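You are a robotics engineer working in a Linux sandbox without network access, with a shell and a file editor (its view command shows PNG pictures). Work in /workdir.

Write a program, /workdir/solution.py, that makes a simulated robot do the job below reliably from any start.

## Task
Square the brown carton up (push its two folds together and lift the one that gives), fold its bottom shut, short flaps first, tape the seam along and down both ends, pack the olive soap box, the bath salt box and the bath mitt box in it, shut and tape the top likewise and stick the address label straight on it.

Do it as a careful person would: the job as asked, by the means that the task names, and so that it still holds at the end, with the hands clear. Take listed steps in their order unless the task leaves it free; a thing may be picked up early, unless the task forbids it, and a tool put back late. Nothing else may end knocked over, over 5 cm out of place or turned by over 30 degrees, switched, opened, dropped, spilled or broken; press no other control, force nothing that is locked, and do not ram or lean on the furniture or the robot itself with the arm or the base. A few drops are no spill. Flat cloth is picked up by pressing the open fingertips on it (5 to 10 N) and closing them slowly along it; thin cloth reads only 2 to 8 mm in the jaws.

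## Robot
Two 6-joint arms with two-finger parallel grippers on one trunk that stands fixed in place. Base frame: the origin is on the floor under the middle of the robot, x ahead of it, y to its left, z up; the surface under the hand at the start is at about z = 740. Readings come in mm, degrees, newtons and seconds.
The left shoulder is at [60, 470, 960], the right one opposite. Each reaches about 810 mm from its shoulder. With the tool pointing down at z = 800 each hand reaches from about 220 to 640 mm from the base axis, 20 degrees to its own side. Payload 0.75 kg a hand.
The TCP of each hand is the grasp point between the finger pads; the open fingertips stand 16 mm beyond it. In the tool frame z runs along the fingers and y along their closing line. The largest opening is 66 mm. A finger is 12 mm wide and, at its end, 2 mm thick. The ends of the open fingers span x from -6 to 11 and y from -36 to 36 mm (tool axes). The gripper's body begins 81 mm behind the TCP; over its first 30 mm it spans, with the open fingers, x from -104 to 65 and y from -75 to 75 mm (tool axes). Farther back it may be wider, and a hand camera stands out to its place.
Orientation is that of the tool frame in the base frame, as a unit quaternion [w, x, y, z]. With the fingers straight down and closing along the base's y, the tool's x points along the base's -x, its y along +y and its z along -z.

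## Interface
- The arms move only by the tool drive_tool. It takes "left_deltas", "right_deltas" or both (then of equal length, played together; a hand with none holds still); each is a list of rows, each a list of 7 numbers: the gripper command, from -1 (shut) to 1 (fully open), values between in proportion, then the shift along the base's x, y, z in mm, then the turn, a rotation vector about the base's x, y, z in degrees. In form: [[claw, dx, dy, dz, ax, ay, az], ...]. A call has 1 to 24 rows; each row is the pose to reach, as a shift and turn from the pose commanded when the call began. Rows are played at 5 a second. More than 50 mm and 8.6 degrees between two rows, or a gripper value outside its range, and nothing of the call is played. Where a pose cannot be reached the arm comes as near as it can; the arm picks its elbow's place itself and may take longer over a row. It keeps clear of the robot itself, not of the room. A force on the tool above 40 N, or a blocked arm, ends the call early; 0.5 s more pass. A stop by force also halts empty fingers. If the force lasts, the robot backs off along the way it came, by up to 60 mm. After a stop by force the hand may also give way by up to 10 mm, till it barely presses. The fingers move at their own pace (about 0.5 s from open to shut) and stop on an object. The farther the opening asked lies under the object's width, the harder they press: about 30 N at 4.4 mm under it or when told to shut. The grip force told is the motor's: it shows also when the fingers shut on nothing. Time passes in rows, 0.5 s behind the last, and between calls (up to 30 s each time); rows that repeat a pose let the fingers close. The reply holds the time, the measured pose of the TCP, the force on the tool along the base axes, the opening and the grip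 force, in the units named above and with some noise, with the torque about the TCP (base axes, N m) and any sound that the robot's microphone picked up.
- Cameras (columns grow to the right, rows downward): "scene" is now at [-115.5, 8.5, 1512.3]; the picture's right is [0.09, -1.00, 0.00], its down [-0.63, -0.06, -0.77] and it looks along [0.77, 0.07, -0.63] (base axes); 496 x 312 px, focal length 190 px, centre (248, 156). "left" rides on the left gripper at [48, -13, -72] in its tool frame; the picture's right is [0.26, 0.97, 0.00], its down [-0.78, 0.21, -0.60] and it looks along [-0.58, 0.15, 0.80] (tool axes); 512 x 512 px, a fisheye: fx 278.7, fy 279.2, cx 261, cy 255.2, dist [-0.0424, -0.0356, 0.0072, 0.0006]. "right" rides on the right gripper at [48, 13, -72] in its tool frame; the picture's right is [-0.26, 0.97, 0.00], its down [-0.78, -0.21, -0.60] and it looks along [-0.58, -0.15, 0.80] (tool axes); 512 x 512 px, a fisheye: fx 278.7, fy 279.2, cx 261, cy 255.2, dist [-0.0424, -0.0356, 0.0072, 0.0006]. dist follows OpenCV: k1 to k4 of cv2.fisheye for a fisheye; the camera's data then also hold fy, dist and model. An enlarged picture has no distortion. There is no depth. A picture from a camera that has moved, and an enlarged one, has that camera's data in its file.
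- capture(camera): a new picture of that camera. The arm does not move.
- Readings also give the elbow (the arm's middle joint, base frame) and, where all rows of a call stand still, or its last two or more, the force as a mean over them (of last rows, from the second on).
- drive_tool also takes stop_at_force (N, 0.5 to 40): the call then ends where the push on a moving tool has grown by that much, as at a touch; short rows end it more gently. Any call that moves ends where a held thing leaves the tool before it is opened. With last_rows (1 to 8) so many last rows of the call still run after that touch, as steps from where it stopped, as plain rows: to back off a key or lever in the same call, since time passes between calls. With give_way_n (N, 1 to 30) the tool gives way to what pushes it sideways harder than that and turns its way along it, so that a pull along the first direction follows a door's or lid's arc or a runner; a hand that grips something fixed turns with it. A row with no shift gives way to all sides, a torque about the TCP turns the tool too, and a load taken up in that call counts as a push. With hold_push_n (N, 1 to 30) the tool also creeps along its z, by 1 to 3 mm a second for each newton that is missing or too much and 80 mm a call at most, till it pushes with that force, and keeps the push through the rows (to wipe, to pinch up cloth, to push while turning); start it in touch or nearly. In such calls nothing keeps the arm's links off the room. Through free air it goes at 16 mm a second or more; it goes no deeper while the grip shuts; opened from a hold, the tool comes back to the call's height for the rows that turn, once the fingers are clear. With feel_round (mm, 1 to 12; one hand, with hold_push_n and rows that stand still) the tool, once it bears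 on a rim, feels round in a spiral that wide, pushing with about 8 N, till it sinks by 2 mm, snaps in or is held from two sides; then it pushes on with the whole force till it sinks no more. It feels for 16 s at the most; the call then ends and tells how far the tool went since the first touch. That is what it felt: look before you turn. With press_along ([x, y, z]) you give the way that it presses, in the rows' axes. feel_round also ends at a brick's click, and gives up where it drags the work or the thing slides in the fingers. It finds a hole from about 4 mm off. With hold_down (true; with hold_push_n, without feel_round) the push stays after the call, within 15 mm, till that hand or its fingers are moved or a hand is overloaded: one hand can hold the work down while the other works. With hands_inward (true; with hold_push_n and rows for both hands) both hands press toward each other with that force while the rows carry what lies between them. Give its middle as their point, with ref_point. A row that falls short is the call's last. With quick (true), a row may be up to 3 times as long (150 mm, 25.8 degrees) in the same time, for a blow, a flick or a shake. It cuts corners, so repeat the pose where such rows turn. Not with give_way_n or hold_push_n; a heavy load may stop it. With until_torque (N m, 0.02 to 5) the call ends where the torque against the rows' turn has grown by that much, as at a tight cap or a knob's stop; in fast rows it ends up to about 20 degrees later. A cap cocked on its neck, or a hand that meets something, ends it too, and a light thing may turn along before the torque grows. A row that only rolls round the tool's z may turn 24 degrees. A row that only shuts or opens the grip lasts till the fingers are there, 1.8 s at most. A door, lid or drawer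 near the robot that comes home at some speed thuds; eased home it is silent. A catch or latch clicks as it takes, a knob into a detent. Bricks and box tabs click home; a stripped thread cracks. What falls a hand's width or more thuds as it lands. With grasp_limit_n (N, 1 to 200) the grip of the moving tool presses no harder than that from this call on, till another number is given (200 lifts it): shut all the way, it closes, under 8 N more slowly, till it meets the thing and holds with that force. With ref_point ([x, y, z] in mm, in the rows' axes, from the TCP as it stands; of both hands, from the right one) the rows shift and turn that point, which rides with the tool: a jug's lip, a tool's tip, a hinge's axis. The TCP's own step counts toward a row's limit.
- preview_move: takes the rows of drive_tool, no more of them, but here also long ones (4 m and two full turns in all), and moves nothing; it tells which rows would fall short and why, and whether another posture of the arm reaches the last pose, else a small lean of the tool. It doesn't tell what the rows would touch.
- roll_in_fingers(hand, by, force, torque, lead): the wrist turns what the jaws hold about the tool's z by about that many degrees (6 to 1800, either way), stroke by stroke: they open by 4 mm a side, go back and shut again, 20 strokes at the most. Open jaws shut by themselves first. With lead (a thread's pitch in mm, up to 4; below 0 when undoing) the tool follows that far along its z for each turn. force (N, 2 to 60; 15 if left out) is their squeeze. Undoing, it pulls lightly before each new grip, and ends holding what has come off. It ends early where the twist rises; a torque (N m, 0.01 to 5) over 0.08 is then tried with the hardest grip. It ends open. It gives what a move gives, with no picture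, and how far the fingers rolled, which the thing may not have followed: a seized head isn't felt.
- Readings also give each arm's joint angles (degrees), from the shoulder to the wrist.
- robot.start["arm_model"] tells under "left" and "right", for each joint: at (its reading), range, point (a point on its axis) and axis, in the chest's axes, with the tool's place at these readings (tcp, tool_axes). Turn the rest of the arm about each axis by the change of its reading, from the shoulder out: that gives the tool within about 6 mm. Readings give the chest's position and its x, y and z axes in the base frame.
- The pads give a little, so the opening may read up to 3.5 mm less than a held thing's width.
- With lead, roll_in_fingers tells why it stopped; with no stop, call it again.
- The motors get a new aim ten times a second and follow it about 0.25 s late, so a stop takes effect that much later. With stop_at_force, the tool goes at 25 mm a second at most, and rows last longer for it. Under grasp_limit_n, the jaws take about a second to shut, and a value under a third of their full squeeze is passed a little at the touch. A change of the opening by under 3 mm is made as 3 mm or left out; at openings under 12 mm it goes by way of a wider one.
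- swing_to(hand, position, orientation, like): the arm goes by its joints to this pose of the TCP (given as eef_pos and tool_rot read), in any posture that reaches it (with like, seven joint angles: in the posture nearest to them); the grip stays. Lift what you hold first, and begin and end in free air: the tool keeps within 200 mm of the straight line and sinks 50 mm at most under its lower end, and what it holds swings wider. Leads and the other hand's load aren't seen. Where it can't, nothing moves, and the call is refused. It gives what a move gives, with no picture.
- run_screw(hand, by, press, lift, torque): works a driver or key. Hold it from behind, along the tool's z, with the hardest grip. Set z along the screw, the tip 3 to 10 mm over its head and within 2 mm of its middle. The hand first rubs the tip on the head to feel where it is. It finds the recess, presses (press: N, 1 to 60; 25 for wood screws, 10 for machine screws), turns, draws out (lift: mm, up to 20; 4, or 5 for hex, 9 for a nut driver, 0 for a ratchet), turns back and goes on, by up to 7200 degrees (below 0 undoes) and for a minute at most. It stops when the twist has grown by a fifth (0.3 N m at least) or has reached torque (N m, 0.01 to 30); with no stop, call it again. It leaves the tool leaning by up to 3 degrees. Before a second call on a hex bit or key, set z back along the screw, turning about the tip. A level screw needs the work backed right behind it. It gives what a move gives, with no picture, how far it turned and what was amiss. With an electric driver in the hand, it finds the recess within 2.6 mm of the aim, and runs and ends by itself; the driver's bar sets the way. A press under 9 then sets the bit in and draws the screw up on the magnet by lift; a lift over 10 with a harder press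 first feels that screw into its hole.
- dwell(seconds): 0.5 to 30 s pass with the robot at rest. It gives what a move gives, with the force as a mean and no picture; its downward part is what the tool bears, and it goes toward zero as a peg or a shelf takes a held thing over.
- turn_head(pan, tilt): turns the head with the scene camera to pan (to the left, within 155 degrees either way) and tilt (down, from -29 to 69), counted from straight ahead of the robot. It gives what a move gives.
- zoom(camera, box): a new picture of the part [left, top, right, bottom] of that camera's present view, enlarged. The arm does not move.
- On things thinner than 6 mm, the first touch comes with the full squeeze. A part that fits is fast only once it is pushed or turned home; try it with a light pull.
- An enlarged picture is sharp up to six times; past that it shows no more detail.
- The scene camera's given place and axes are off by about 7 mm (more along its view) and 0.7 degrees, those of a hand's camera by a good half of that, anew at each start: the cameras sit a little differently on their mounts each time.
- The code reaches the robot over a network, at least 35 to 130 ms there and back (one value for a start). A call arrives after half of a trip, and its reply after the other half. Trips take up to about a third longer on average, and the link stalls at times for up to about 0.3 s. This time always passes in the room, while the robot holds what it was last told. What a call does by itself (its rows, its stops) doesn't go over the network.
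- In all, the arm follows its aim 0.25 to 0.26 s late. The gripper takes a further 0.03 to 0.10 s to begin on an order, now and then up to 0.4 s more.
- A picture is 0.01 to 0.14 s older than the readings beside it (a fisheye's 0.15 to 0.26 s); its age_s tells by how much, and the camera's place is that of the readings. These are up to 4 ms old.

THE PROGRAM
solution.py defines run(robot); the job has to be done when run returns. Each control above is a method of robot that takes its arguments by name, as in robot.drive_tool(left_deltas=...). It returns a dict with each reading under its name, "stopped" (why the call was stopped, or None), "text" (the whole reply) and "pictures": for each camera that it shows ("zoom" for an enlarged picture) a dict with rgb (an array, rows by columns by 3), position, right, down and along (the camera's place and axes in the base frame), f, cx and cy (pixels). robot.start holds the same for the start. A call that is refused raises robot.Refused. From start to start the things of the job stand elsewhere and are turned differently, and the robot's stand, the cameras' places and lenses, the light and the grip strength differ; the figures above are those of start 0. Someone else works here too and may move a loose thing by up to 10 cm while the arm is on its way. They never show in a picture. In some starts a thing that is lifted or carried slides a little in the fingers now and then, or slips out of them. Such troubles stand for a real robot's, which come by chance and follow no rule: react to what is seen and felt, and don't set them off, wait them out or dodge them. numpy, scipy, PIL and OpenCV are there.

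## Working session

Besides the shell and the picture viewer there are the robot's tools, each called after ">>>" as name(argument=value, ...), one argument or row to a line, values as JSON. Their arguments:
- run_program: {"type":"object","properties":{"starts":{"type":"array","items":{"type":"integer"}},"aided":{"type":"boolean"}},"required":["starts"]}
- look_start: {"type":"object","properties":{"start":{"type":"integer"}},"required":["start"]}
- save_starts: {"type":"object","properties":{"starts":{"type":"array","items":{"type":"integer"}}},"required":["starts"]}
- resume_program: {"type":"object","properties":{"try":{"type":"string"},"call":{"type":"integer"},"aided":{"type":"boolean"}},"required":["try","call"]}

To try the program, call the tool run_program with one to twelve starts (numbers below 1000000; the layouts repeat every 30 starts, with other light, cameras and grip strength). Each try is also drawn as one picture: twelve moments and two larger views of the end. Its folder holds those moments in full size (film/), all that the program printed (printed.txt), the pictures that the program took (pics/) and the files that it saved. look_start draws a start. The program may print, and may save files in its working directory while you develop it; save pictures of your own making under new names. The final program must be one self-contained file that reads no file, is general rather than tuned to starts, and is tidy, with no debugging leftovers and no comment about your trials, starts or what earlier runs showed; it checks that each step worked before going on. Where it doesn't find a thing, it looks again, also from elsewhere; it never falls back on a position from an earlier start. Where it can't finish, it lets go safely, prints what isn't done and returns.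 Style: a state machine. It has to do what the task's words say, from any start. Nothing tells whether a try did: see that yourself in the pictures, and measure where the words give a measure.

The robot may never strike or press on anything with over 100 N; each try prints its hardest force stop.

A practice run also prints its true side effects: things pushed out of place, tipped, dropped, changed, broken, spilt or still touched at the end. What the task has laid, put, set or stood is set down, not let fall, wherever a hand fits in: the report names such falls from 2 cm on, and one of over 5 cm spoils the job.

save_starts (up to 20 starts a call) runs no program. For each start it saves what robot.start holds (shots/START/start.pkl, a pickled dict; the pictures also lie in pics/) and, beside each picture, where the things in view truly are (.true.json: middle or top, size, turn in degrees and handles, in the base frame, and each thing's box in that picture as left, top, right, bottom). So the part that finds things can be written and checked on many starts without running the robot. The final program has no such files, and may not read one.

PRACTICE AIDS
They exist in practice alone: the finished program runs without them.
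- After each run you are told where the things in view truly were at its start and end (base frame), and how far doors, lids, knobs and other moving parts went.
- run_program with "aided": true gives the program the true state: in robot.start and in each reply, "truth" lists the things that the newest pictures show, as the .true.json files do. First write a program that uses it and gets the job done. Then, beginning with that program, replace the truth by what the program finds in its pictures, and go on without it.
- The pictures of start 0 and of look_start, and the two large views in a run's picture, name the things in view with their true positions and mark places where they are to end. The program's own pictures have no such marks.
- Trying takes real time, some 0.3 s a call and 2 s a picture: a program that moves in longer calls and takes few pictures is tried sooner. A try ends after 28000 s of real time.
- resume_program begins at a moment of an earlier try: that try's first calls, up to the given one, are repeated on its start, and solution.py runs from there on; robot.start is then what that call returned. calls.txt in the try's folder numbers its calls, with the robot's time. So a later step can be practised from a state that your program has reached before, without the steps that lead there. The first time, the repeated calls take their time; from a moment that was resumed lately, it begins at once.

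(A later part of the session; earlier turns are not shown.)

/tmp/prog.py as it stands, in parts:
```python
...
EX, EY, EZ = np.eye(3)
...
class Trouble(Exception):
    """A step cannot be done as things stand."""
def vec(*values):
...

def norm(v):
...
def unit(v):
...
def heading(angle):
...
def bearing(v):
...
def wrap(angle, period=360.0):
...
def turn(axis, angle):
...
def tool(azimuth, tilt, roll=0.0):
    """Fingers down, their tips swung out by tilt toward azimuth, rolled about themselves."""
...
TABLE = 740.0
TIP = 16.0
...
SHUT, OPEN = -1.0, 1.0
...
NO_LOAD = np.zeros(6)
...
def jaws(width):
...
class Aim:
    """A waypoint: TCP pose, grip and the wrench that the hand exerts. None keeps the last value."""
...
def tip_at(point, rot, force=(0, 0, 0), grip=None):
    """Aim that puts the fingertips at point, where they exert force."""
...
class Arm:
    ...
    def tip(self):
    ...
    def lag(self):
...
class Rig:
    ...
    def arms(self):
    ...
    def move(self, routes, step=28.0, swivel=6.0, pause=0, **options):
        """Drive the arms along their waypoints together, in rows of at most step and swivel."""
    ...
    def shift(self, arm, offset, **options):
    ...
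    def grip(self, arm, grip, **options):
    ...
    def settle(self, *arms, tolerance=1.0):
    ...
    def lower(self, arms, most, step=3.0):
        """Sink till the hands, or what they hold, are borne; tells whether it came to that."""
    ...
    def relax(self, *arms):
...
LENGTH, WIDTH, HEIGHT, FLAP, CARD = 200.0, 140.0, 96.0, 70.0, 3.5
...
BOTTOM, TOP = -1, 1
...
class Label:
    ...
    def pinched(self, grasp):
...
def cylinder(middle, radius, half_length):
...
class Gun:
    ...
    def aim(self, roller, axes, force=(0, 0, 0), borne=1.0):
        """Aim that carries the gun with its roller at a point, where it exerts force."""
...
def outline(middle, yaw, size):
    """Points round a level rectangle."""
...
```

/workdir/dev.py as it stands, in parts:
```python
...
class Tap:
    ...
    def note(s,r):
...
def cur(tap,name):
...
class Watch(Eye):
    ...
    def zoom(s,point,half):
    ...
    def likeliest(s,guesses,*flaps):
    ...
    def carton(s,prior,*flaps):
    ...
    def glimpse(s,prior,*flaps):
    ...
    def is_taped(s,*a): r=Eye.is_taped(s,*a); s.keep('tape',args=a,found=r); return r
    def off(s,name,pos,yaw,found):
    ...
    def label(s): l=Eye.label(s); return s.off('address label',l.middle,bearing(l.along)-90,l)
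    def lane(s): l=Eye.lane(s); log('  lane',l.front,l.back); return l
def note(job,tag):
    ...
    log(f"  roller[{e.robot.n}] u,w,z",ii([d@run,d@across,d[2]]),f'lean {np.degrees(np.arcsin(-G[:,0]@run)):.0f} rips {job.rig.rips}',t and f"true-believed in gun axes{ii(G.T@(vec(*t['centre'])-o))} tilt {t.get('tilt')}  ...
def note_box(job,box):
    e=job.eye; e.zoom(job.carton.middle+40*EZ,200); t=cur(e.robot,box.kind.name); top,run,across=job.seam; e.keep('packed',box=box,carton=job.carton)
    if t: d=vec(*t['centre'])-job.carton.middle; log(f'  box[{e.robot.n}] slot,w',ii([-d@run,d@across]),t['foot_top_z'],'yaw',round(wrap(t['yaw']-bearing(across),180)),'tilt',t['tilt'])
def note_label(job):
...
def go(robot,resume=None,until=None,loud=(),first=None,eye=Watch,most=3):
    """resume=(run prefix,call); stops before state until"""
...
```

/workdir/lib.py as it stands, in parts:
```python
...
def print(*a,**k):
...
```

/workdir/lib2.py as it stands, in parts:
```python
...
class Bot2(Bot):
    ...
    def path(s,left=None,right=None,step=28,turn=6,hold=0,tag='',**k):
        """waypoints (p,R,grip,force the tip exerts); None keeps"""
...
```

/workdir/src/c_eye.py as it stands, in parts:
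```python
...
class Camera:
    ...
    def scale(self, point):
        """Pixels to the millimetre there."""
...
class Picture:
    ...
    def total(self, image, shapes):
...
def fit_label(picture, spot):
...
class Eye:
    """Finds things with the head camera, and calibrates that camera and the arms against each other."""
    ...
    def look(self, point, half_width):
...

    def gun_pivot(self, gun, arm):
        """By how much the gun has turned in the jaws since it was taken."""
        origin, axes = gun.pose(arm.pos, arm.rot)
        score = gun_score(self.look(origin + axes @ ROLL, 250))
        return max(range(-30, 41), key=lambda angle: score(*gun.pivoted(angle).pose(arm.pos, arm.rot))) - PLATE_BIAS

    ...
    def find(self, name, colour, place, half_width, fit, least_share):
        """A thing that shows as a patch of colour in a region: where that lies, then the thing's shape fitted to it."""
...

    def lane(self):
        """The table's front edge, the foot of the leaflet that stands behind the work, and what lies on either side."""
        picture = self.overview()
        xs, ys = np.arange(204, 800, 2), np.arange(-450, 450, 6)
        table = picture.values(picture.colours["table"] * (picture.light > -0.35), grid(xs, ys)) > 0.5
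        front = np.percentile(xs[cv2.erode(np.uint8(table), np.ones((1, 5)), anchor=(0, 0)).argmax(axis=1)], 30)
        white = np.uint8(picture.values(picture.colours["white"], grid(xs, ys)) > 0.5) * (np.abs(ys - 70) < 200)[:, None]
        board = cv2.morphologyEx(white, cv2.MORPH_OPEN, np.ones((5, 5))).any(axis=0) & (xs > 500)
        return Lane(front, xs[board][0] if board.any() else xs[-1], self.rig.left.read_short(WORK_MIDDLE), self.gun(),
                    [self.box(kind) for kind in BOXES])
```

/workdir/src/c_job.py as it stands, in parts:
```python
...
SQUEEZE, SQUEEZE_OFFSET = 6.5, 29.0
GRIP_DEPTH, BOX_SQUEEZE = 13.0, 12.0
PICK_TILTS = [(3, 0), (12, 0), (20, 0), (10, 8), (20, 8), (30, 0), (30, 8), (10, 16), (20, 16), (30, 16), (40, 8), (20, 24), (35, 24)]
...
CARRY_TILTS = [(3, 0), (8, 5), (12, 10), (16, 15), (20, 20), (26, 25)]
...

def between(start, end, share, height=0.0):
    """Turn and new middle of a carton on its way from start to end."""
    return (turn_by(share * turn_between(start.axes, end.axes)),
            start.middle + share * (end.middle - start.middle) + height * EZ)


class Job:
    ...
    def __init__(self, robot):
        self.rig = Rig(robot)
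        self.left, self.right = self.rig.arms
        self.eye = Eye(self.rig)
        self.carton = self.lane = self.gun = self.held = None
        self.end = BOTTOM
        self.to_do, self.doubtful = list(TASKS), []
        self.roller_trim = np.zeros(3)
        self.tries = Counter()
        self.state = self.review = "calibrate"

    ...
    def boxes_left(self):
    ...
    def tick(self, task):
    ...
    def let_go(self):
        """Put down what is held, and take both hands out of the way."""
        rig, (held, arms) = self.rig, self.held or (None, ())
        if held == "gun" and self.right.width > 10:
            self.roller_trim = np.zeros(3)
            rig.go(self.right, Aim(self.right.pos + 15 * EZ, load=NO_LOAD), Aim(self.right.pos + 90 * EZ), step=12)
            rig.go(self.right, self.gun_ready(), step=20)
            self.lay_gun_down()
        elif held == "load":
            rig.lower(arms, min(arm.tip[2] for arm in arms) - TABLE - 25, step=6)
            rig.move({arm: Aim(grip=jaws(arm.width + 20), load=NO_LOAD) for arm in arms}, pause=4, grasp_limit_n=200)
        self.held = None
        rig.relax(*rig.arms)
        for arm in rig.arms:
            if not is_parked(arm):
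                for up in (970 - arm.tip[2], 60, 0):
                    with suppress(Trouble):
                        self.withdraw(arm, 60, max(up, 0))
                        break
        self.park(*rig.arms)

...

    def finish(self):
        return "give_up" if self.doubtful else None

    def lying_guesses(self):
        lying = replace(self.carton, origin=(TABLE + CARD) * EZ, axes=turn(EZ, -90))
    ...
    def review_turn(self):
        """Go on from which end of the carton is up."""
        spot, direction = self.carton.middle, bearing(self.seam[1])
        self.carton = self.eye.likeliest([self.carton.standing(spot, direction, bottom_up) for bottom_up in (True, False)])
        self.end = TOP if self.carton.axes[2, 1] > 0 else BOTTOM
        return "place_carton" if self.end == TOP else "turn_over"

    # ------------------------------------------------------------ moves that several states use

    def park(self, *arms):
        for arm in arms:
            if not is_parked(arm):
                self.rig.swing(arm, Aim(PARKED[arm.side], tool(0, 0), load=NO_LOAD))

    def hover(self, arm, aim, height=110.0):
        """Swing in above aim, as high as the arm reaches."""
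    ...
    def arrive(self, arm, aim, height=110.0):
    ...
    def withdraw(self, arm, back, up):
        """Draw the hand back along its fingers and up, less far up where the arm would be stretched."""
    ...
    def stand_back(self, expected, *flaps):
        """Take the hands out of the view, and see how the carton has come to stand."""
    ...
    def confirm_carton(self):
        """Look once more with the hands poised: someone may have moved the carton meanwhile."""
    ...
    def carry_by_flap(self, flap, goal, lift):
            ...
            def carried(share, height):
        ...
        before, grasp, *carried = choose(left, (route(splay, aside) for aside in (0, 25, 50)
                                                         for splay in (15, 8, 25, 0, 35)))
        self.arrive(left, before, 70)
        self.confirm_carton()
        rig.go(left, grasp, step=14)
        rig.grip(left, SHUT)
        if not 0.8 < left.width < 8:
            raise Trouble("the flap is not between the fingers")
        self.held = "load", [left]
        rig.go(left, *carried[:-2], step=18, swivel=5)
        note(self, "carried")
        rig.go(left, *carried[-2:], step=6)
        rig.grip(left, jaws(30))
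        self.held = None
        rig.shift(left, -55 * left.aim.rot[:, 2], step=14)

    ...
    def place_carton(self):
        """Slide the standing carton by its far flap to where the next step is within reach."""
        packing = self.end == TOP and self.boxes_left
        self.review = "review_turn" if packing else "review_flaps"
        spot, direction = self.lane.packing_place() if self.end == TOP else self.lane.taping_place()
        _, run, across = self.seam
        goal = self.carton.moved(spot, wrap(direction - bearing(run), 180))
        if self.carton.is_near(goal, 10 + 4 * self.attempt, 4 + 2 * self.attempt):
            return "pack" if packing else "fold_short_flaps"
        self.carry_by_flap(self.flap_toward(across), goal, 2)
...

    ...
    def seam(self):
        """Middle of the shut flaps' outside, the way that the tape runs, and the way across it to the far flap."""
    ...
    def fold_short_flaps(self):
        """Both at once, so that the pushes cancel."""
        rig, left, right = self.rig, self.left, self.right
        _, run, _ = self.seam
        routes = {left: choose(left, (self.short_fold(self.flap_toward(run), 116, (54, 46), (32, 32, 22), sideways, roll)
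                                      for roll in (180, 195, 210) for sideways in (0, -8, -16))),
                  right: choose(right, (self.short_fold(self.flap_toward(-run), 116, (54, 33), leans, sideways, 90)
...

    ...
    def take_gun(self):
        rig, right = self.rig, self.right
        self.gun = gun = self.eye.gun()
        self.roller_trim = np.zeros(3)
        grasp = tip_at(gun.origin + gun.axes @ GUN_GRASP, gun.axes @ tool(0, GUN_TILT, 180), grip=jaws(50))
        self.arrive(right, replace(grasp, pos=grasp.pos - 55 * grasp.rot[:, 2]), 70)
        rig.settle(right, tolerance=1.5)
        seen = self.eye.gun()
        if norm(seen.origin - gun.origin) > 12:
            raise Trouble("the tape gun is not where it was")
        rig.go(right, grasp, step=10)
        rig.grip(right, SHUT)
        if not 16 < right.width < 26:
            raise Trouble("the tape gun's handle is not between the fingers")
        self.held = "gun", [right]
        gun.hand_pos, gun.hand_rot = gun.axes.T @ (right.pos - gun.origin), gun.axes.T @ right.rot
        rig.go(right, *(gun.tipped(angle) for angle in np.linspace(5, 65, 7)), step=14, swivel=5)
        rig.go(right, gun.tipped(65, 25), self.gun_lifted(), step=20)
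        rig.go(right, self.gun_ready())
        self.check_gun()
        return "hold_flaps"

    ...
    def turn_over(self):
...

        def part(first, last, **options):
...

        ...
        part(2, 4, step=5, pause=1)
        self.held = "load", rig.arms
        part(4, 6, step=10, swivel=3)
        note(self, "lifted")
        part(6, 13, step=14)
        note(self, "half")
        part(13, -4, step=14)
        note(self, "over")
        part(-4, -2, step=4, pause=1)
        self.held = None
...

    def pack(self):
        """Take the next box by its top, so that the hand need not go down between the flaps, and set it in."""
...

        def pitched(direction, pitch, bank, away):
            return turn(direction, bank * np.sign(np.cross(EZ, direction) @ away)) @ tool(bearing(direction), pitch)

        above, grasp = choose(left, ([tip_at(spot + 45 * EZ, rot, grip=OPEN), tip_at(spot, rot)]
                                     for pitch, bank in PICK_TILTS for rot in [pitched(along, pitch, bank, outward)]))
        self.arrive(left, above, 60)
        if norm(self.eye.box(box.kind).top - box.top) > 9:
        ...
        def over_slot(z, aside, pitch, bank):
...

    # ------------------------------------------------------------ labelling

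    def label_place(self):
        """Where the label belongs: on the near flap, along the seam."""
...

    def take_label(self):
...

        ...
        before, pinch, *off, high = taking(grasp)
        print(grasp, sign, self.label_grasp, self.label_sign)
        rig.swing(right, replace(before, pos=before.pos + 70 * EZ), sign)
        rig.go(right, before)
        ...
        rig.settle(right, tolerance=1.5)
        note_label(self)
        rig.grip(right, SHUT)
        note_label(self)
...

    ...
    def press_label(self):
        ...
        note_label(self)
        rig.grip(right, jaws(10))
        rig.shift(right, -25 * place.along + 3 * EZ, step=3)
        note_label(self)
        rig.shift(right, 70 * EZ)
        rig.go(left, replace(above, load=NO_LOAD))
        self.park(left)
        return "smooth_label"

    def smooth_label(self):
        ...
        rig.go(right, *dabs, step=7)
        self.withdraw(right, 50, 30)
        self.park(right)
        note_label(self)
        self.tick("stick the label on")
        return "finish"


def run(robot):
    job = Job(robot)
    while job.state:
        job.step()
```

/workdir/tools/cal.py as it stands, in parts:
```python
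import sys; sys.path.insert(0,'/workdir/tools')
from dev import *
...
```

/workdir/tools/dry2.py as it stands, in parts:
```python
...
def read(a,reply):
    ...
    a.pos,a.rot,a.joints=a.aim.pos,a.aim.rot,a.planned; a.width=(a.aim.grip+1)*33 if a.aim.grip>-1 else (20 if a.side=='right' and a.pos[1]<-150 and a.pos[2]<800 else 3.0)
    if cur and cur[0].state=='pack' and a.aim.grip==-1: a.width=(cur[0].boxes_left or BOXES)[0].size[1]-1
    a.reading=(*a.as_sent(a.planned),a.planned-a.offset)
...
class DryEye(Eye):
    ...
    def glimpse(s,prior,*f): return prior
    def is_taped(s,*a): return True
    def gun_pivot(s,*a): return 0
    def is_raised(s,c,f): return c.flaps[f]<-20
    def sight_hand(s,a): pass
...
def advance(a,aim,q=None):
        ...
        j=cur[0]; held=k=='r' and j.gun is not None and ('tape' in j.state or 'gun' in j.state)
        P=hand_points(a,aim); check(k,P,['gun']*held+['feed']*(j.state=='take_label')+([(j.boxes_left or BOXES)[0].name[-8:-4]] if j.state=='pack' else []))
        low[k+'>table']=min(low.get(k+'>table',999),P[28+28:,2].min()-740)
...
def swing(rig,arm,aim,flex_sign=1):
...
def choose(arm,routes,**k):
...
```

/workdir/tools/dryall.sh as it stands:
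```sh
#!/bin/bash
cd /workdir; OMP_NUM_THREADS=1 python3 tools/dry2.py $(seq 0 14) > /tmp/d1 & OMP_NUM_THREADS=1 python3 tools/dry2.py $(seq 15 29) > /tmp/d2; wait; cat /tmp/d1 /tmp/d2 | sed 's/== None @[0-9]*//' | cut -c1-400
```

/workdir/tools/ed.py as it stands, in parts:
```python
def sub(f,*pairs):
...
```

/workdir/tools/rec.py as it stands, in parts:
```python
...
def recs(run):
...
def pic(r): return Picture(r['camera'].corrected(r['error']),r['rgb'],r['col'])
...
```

View /workdir/v/a.png

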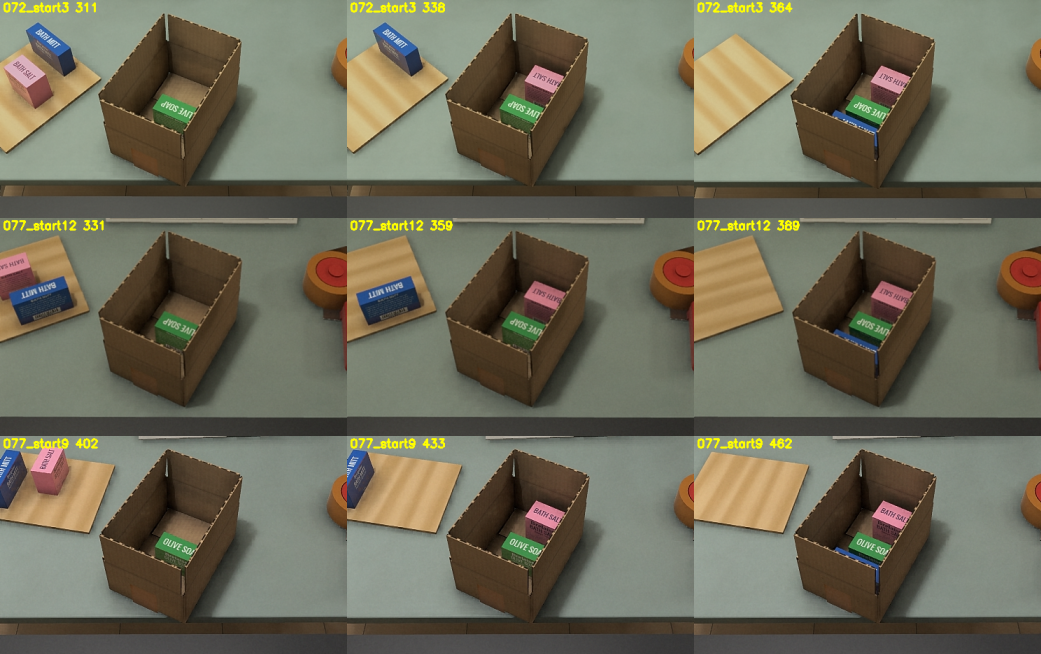

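```bash
cd /workdir; cat > /tmp/e3.py <<'EOF'
import sys; sys.path.insert(0,'/workdir/tools')
from ed import sub
sub('src/c_eye.py',
("    def gun_pivot(self, gun, arm):",'''    def shows_inside(self, carton, kind):
        picture = self.look(carton.middle, 300)
        inside = np.array([carton.point(u * LENGTH / 2, v * HEIGHT / 2, w * WIDTH) for u in (-1, 1) for v in (0, 1) for w in (0, 1)])
        return picture.total(picture.colours[kind.colour], [inside]) > 300 * picture.camera.scale(carton.middle) ** 2

    def holds_label(self, arm, along):
        """Whether the label hangs from the fingers."""
        picture = self.look(arm.tip, 180)
        area = picture.total(picture.colours["white"], [cylinder(arm.tip + 35 * along - 20 * EZ, 50, 25)]) / picture.camera.scale(arm.tip) ** 2
        print("  white", round(area))
        return area > 500

    def gun_pivot(self, gun, arm):'''),
("    def lane(self):",'''    def stuck_label(self, place):
        return self.find("label", "white", outline(place.middle, 0, (260, 260)), 180, fit_label, 0.8)

    def lane(self):'''))
sub('src/c_job.py',
("        self.carton = self.lane = self.gun = self.held = None\n","        self.carton = self.lane = self.gun = self.held = self.way_back = self.label_grasp = self.label_sign = None\n"),
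('''        elif held == "load":
            rig.lower(arms, min(arm.tip[2] for arm in arms) - TABLE - 25, step=6)
''','''        elif held == "label":
            rig.grip(self.right, jaws(10))
        elif held == "box" and self.left.width > 10:
            rig.go(self.left, Aim(np.append(self.left.pos[:2], max(self.left.pos[2], self.way_back[0].pos[2]))), *self.way_back, step=14)
            rig.grip(self.left, OPEN, grasp_limit_n=200)
        elif held == "carton":
            if len(arms) > 1 or arms[0].width > 0.8:
                rig.lower(arms, min(arm.tip[2] for arm in arms) - TABLE - 25, step=6)
'''),
('''pause=4, grasp_limit_n=200)
        self.held = None
        rig.relax(*rig.arms)
''','''pause=4)
        self.held = None
        rig.move({arm: Aim(load=NO_LOAD) for arm in rig.arms}, grasp_limit_n=200)
'''),
('''        self.held = "load", [left]
        rig.go(left, *carried[:-2]''','''        self.held = "carton", [left]
        rig.go(left, *carried[:-2]'''),
('''        self.held = "load", rig.arms
        part(4, 6, step=10, swivel=3)
        note(self, "lifted")
        part(6, 13, step=14)
        note(self, "half")
        part(13, -4, step=14)
        note(self, "over")
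''','''        self.held = "carton", rig.arms
        for first, last, step, swivel in ((4, 6, 10, 3), (6, 13, 14, 6), (13, -4, 14, 6)):
            part(first, last, step=step, swivel=swivel)
            note(self, "turning")
            print("  span", norm(self.left.tip - self.right.tip))
            if norm(self.left.tip - self.right.tip) < WIDTH - 12:
                self.held = None
                raise Trouble("the carton is not between the hands")
'''),
('''        return "place_carton" if self.end == TOP else "turn_over"
''','''        return "place_carton" if self.end == TOP else "turn_over"

    def review_packing(self):
        """Go on from which boxes are in the carton."""
        self.carton = self.eye.likeliest([self.carton])
        for kind in self.boxes_left:
            if self.eye.shows_inside(self.carton, kind):
                self.tick(f"pack the {kind.name}")
        return "place_carton"
'''),
('"review_turn" if packing else "review_flaps"','"review_packing" if packing else "review_flaps"'),
('return "pack" if packing else','return "take_box" if packing else'),
(("    def pack(self):","    # ------------------------------------------------------------ labelling"),'''    def over_slot(self, z, aside, pitch, bank):
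        """Aim with the next box above its place in the carton, or aside from that toward the near flap."""
        _, run, across = self.seam
        point = self.carton.middle - self.boxes_left[0].slot * run - aside * across
        return tip_at(np.append(point[:2], z), pitched(-across, pitch, bank, -run), BOX_WEIGHT * EZ)

    def over_rim(self):
        """Aims with the next box beside the carton and above it, at a height that clears the flaps."""
        top, _, across = self.seam
        z = top[2] + FLAP + self.boxes_left[0].size[2] + 5
        high, = choose(self.left, ([self.over_slot(z, 16 - pitch / 2, pitch, bank)] for pitch, bank in CARRY_TILTS))
        return replace(high, pos=high.pos + 150 * across), high

    def take_box(self):
        """Take the next box by its top, so that the hand need not go down between the flaps."""
        rig, left = self.rig, self.left
        box = self.eye.box(self.boxes_left[0])
        length, thickness, _ = box.kind.size
        outward = unit((box.top - left.shoulder) * (1, 1, 0))
        along = heading(box.yaw) * np.sign(heading(box.yaw) @ outward)
        spot = box.top - GRIP_DEPTH * EZ + (length - 55) / 3 * along
        above, grasp = choose(left, ([tip_at(spot + 45 * EZ, rot, grip=OPEN), tip_at(spot, rot)]
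                                     for pitch, bank in PICK_TILTS for rot in [pitched(along, pitch, bank, outward)]))
        beside, _ = self.over_rim()
        self.arrive(left, above, 60)
        if norm(self.eye.box(box.kind).top - box.top) > 9:
            raise Trouble(f"the {box.kind.name} is not where it was")
        rig.go(left, grasp, step=10)
        rig.settle(left, tolerance=2)
        rig.grip(left, SHUT, grasp_limit_n=BOX_SQUEEZE)
        if not thickness - 5 < left.width < thickness + 4:
            rig.grip(left, OPEN)
            raise Trouble(f"the {box.kind.name} is not between the fingers")
        free, lifted = (tip_at(spot + offset, grasp.rot, BOX_WEIGHT * EZ) for offset in (20 * EZ, 85 * EZ - 25 * outward))
        midway = (lifted.pos + beside.pos) / 2 + 25 * EZ
        midway = Aim(midway, tool(bearing(midway - left.shoulder), 20))
        self.held, self.way_back = ("box", [left]), [free, grasp]
        rig.go(left, free, step=8)
        rig.go(left, lifted, step=22)
        self.way_back = [midway, lifted, free, grasp]
        rig.go(left, midway, beside, step=22)
        return "set_box_in"

    def set_box_in(self):
        rig, left, kind = self.rig, self.left, self.boxes_left[0]
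        _, thickness, height = kind.size
        self.carton = self.eye.glimpse(self.carton)
        self.confirm_carton()
        beside, high = self.over_rim()
        low, = choose(left, ([self.over_slot(self.seam[0][2] + 5, 20, pitch, bank)] for pitch, bank in kind.tilts), easy=50)
        floor = TABLE + 2 * CARD + height - GRIP_DEPTH
        rig.go(left, high, step=22)
        rig.settle(left, tolerance=3)
        self.way_back = [beside, *self.way_back[-4:]]
        rig.go(left, low, step=10, swivel=3)
        rig.settle(left, tolerance=2)
        while left.aim.pos[2] + TIP > floor - 5 and left.lag[2] > -6:
            rig.shift(left, -7 * EZ, step=3.5)
        note_box(self, kind)
        print("  set down", left.tip[2] - floor, left.width)
        if left.tip[2] > floor + 28 or left.width < thickness - 8:
            raise Trouble(f"the {kind.name} has not come to stand in the carton")
        rig.relax(left)
        rig.grip(left, jaws(thickness + 12), grasp_limit_n=200)
        self.held = None
        rig.go(left, *(replace(aim, load=NO_LOAD) for aim in (low, high, beside)), step=16, swivel=4)
        note_box(self, kind)
        self.tick(f"pack the {kind.name}")
        self.stand_back(self.carton)
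        return "place_carton"

'''),
("GRIP_DEPTH, BOX_SQUEEZE = 13.0, 12.0","GRIP_DEPTH, BOX_SQUEEZE, BOX_WEIGHT = 13.0, 12.0, 1.5"),
("def between(start, end",'''def pitched(direction, pitch, bank, away):
    """Fingers down, their tips swung by pitch along direction and by bank to the side that lies toward away."""
    return turn(direction, bank * np.sign(np.cross(EZ, direction) @ away)) @ tool(bearing(direction), pitch)


def between(start, end'''),
('''        print(grasp, sign, self.label_grasp, self.label_sign)
''',''),
('''        rig.settle(right, tolerance=1.5)
        rig.go(right, pinch, step=8)
        rig.settle(right, tolerance=1.5)
        note_label(self)
        rig.grip(right, SHUT)
        note_label(self)
        rig.go(right, *off, step=6)
        note_label(self)
        rig.go(right, high, step=16)
        note_label(self)
        return "lay_label"
''','''        rig.settle(right, tolerance=1.5)
        if norm(self.eye.label().middle - label.middle) > 8:
            raise Trouble("the label is not where it was")
        rig.go(right, pinch, step=8)
        rig.settle(right, tolerance=1.5)
        rig.grip(right, SHUT)
        note_label(self)
        rig.go(right, *off, step=6)
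        rig.go(right, high, step=16)
        note_label(self)
        if not self.eye.holds_label(right, label.along):
            raise Trouble("the label has not come with the fingers")
        self.review = "lay_label"
        return "lay_label"
'''),
(('''        rig, left, right = self.rig, self.left, self.right
        top, run, across = self.seam
        place = self.label_place()
        laid = place''','''        note_label(self)
        return "press_label"'''),'''        rig, right = self.rig, self.right
        self.carton = self.eye.carton(self.carton)
        place = self.label_place()
        laid = place.pinched(self.label_grasp)
        rig.swing(right, replace(laid, pos=laid.pos + 90 * EZ), self.label_sign)
        rig.settle(right, tolerance=1.5)
        self.confirm_carton()
        self.held, self.review = ("label", [right]), "smooth_label"
        rig.go(right, Aim(laid.pos + 45 * EZ + 8 * place.along), step=8)
        rig.go(right, Aim(laid.pos + 25 * EZ + 3 * place.along), Aim(laid.pos + 6 * EZ), step=4)
'''),
('''        rig.grip(right, jaws(10))
        rig.shift(right, -25''','''        rig.grip(right, jaws(10))
        self.held = None
        rig.shift(right, -25'''),
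('''        rig.go(left, replace(above, load=NO_LOAD))
        self.park(left)
        return "smooth_label"
''','''        rig.go(left, replace(above, load=NO_LOAD))
        self.stand_back(self.carton)
        return "smooth_label"
'''),
('''        rig, right = self.rig, self.right
        place = self.label_place()
        spots =''','''        """Dab the label down where it has come to lie."""
        rig, right = self.rig, self.right
        place = self.eye.stuck_label(self.label_place())
        spots ='''),
('''        self.withdraw(right, 50, 30)
        self.park(right)
        note_label(self)
        self.tick("stick the label on")
        return "finish"
''','''        self.withdraw(right, 50, 30)
        self.stand_back(self.carton)
        note_label(self)
        return "check_label"

    def check_label(self):
        place = self.label_place()
        askew = wrap(bearing(self.eye.stuck_label(place).along) - bearing(place.along), 180)
        print("  askew", askew)
        if abs(askew) < 8:
            self.tick("stick the label on")
        return "give_up" if self.doubtful + self.to_do else None
'''),
('''    def finish(self):
        return "give_up" if self.doubtful else None

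''',''))
sub('dev.py',("def note_box(job,box):\n    e=job.eye; e.zoom(job.carton.middle+40*EZ,200); t=cur(e.robot,box.kind.name)","def note_box(job,box):\n    e=job.eye; e.zoom(job.carton.middle+40*EZ,200); t=cur(e.robot,box.name)"),
("    def lane(s)","    def stuck_label(s,p): l=Eye.stuck_label(s,p); return s.off('address label',l.middle,bearing(l.along)-90,l)\n    def lane(s)"))
sub('tools/dry2.py',("    def is_taped(s,*a): return True","    def is_taped(s,*a): return True\n    def holds_label(s,*a): return True\n    def stuck_label(s,p): return p"),
("cur[0].state=='pack'","'box' in cur[0].state"),("if j.state=='pack' else","if 'box' in j.state else"))
EOF
python3 /tmp/e3.py && OFF=1 tools/dryall.sh | grep -v '^[0-9]* *$'
cat > /tmp/l.py <<'EOF'
import sys; sys.path.insert(0,'/workdir/tools')
from rec import *
for run in ('072_start3','077_start12'):
    for r in recs(run):
        if r['kind']=='held label':
            p=pic(r); tip=r['pos']+16*r['rot'][:,2]; t=[t for t in r['truth'] if t['name']=='address label']
            al=heading(t[0]['yaw']+90) if t else EX
            print(run,r['call'],round(p.total(p.colours['white'],[cylinder(tip+35*al-20*EZ,50,25)])/p.camera.scale(tip)**2))
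            if r['call']==496:
                l,s=fit_label(p,vec(*t[0]['centre'])+(8,5,0)); print(l.middle-t[0]['centre'],bearing(l.along),s)
EOF
python3 /tmp/l.py
```

```text
0   raise_flap r>table6;
4   hand_over r>gun-3;
5 == recover @39  slide_flat C>leaf-4;  slide_flat C>leaf-4;  raise flap: the work is out of the left arm's reach;  raise_flap C>leaf-4;
6   take_gun gap1;  return_gun gap1;  take_gun gap1;  return_gun gap1;
7   return_gun r>carton6;
8   take_gun G>feed4;  return_gun G>feed4;  take_gun G>feed4;  return_gun G>feed4;
9   square l42;
10   raise_flap r>table6;  fold_short_flaps r48;
11   fold_short_flaps r48;
12   turn_over l>mitt4;
21   tape_last_end r53;
24   fold_short_flaps r46;  fold_near_flap Srh>C(22@12)0;  take_gun r54;  tape_last_end r53;  cut_tape r54;  hand_over r>gun4;
27   fold_short_flaps r45;  fold_near_flap Srh>C(22@12)0;  take_gun r53;  tape_last_end r53;  cut_tape r53;  hand_over r>gun4;
29   open_carton r>gun6;
072_start3 463 2940
072_start3 465 2637
072_start3 467 1423
072_start3 469 1274
072_start3 475 35
072_start3 477 86
072_start3 479 472
072_start3 483 298
072_start3 486 859
072_start3 496 0
[ 1.2 -1.2  0. ] -28.5 0.9765218592136309
077_start12 646 3267
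077_start12 648 3049
077_start12 650 1876
077_start12 652 1786
```

```bash
cd /workdir; cat > tools/build.py <<'EOF'
"""build.py [dev] : write solution.py, stand-alone or as the dev stub"""
import sys,glob,re
if sys.argv[1:]:
    open('/workdir/solution.py','w').write("import sys; sys.path.insert(0,'/workdir')\nfrom dev import *\ndef run(robot): go(robot,most=5)\n")
else:
    s=''.join(open(f).read() for f in sorted(glob.glob('/workdir/src/[a-z]_*.py')))
    s=''.join(l for l in s.splitlines(True) if not re.match(r'\s*(note(_gun|_box|_label)?\(self|print\("  )',l))
    compile(s,'solution.py','exec'); open('/workdir/solution.py','w').write(s.rstrip()+'\n')
EOF
python3 tools/build.py && wc solution.py && python3 tools/build.py dev
```

```text
  2234  13270 110460 solution.py
```

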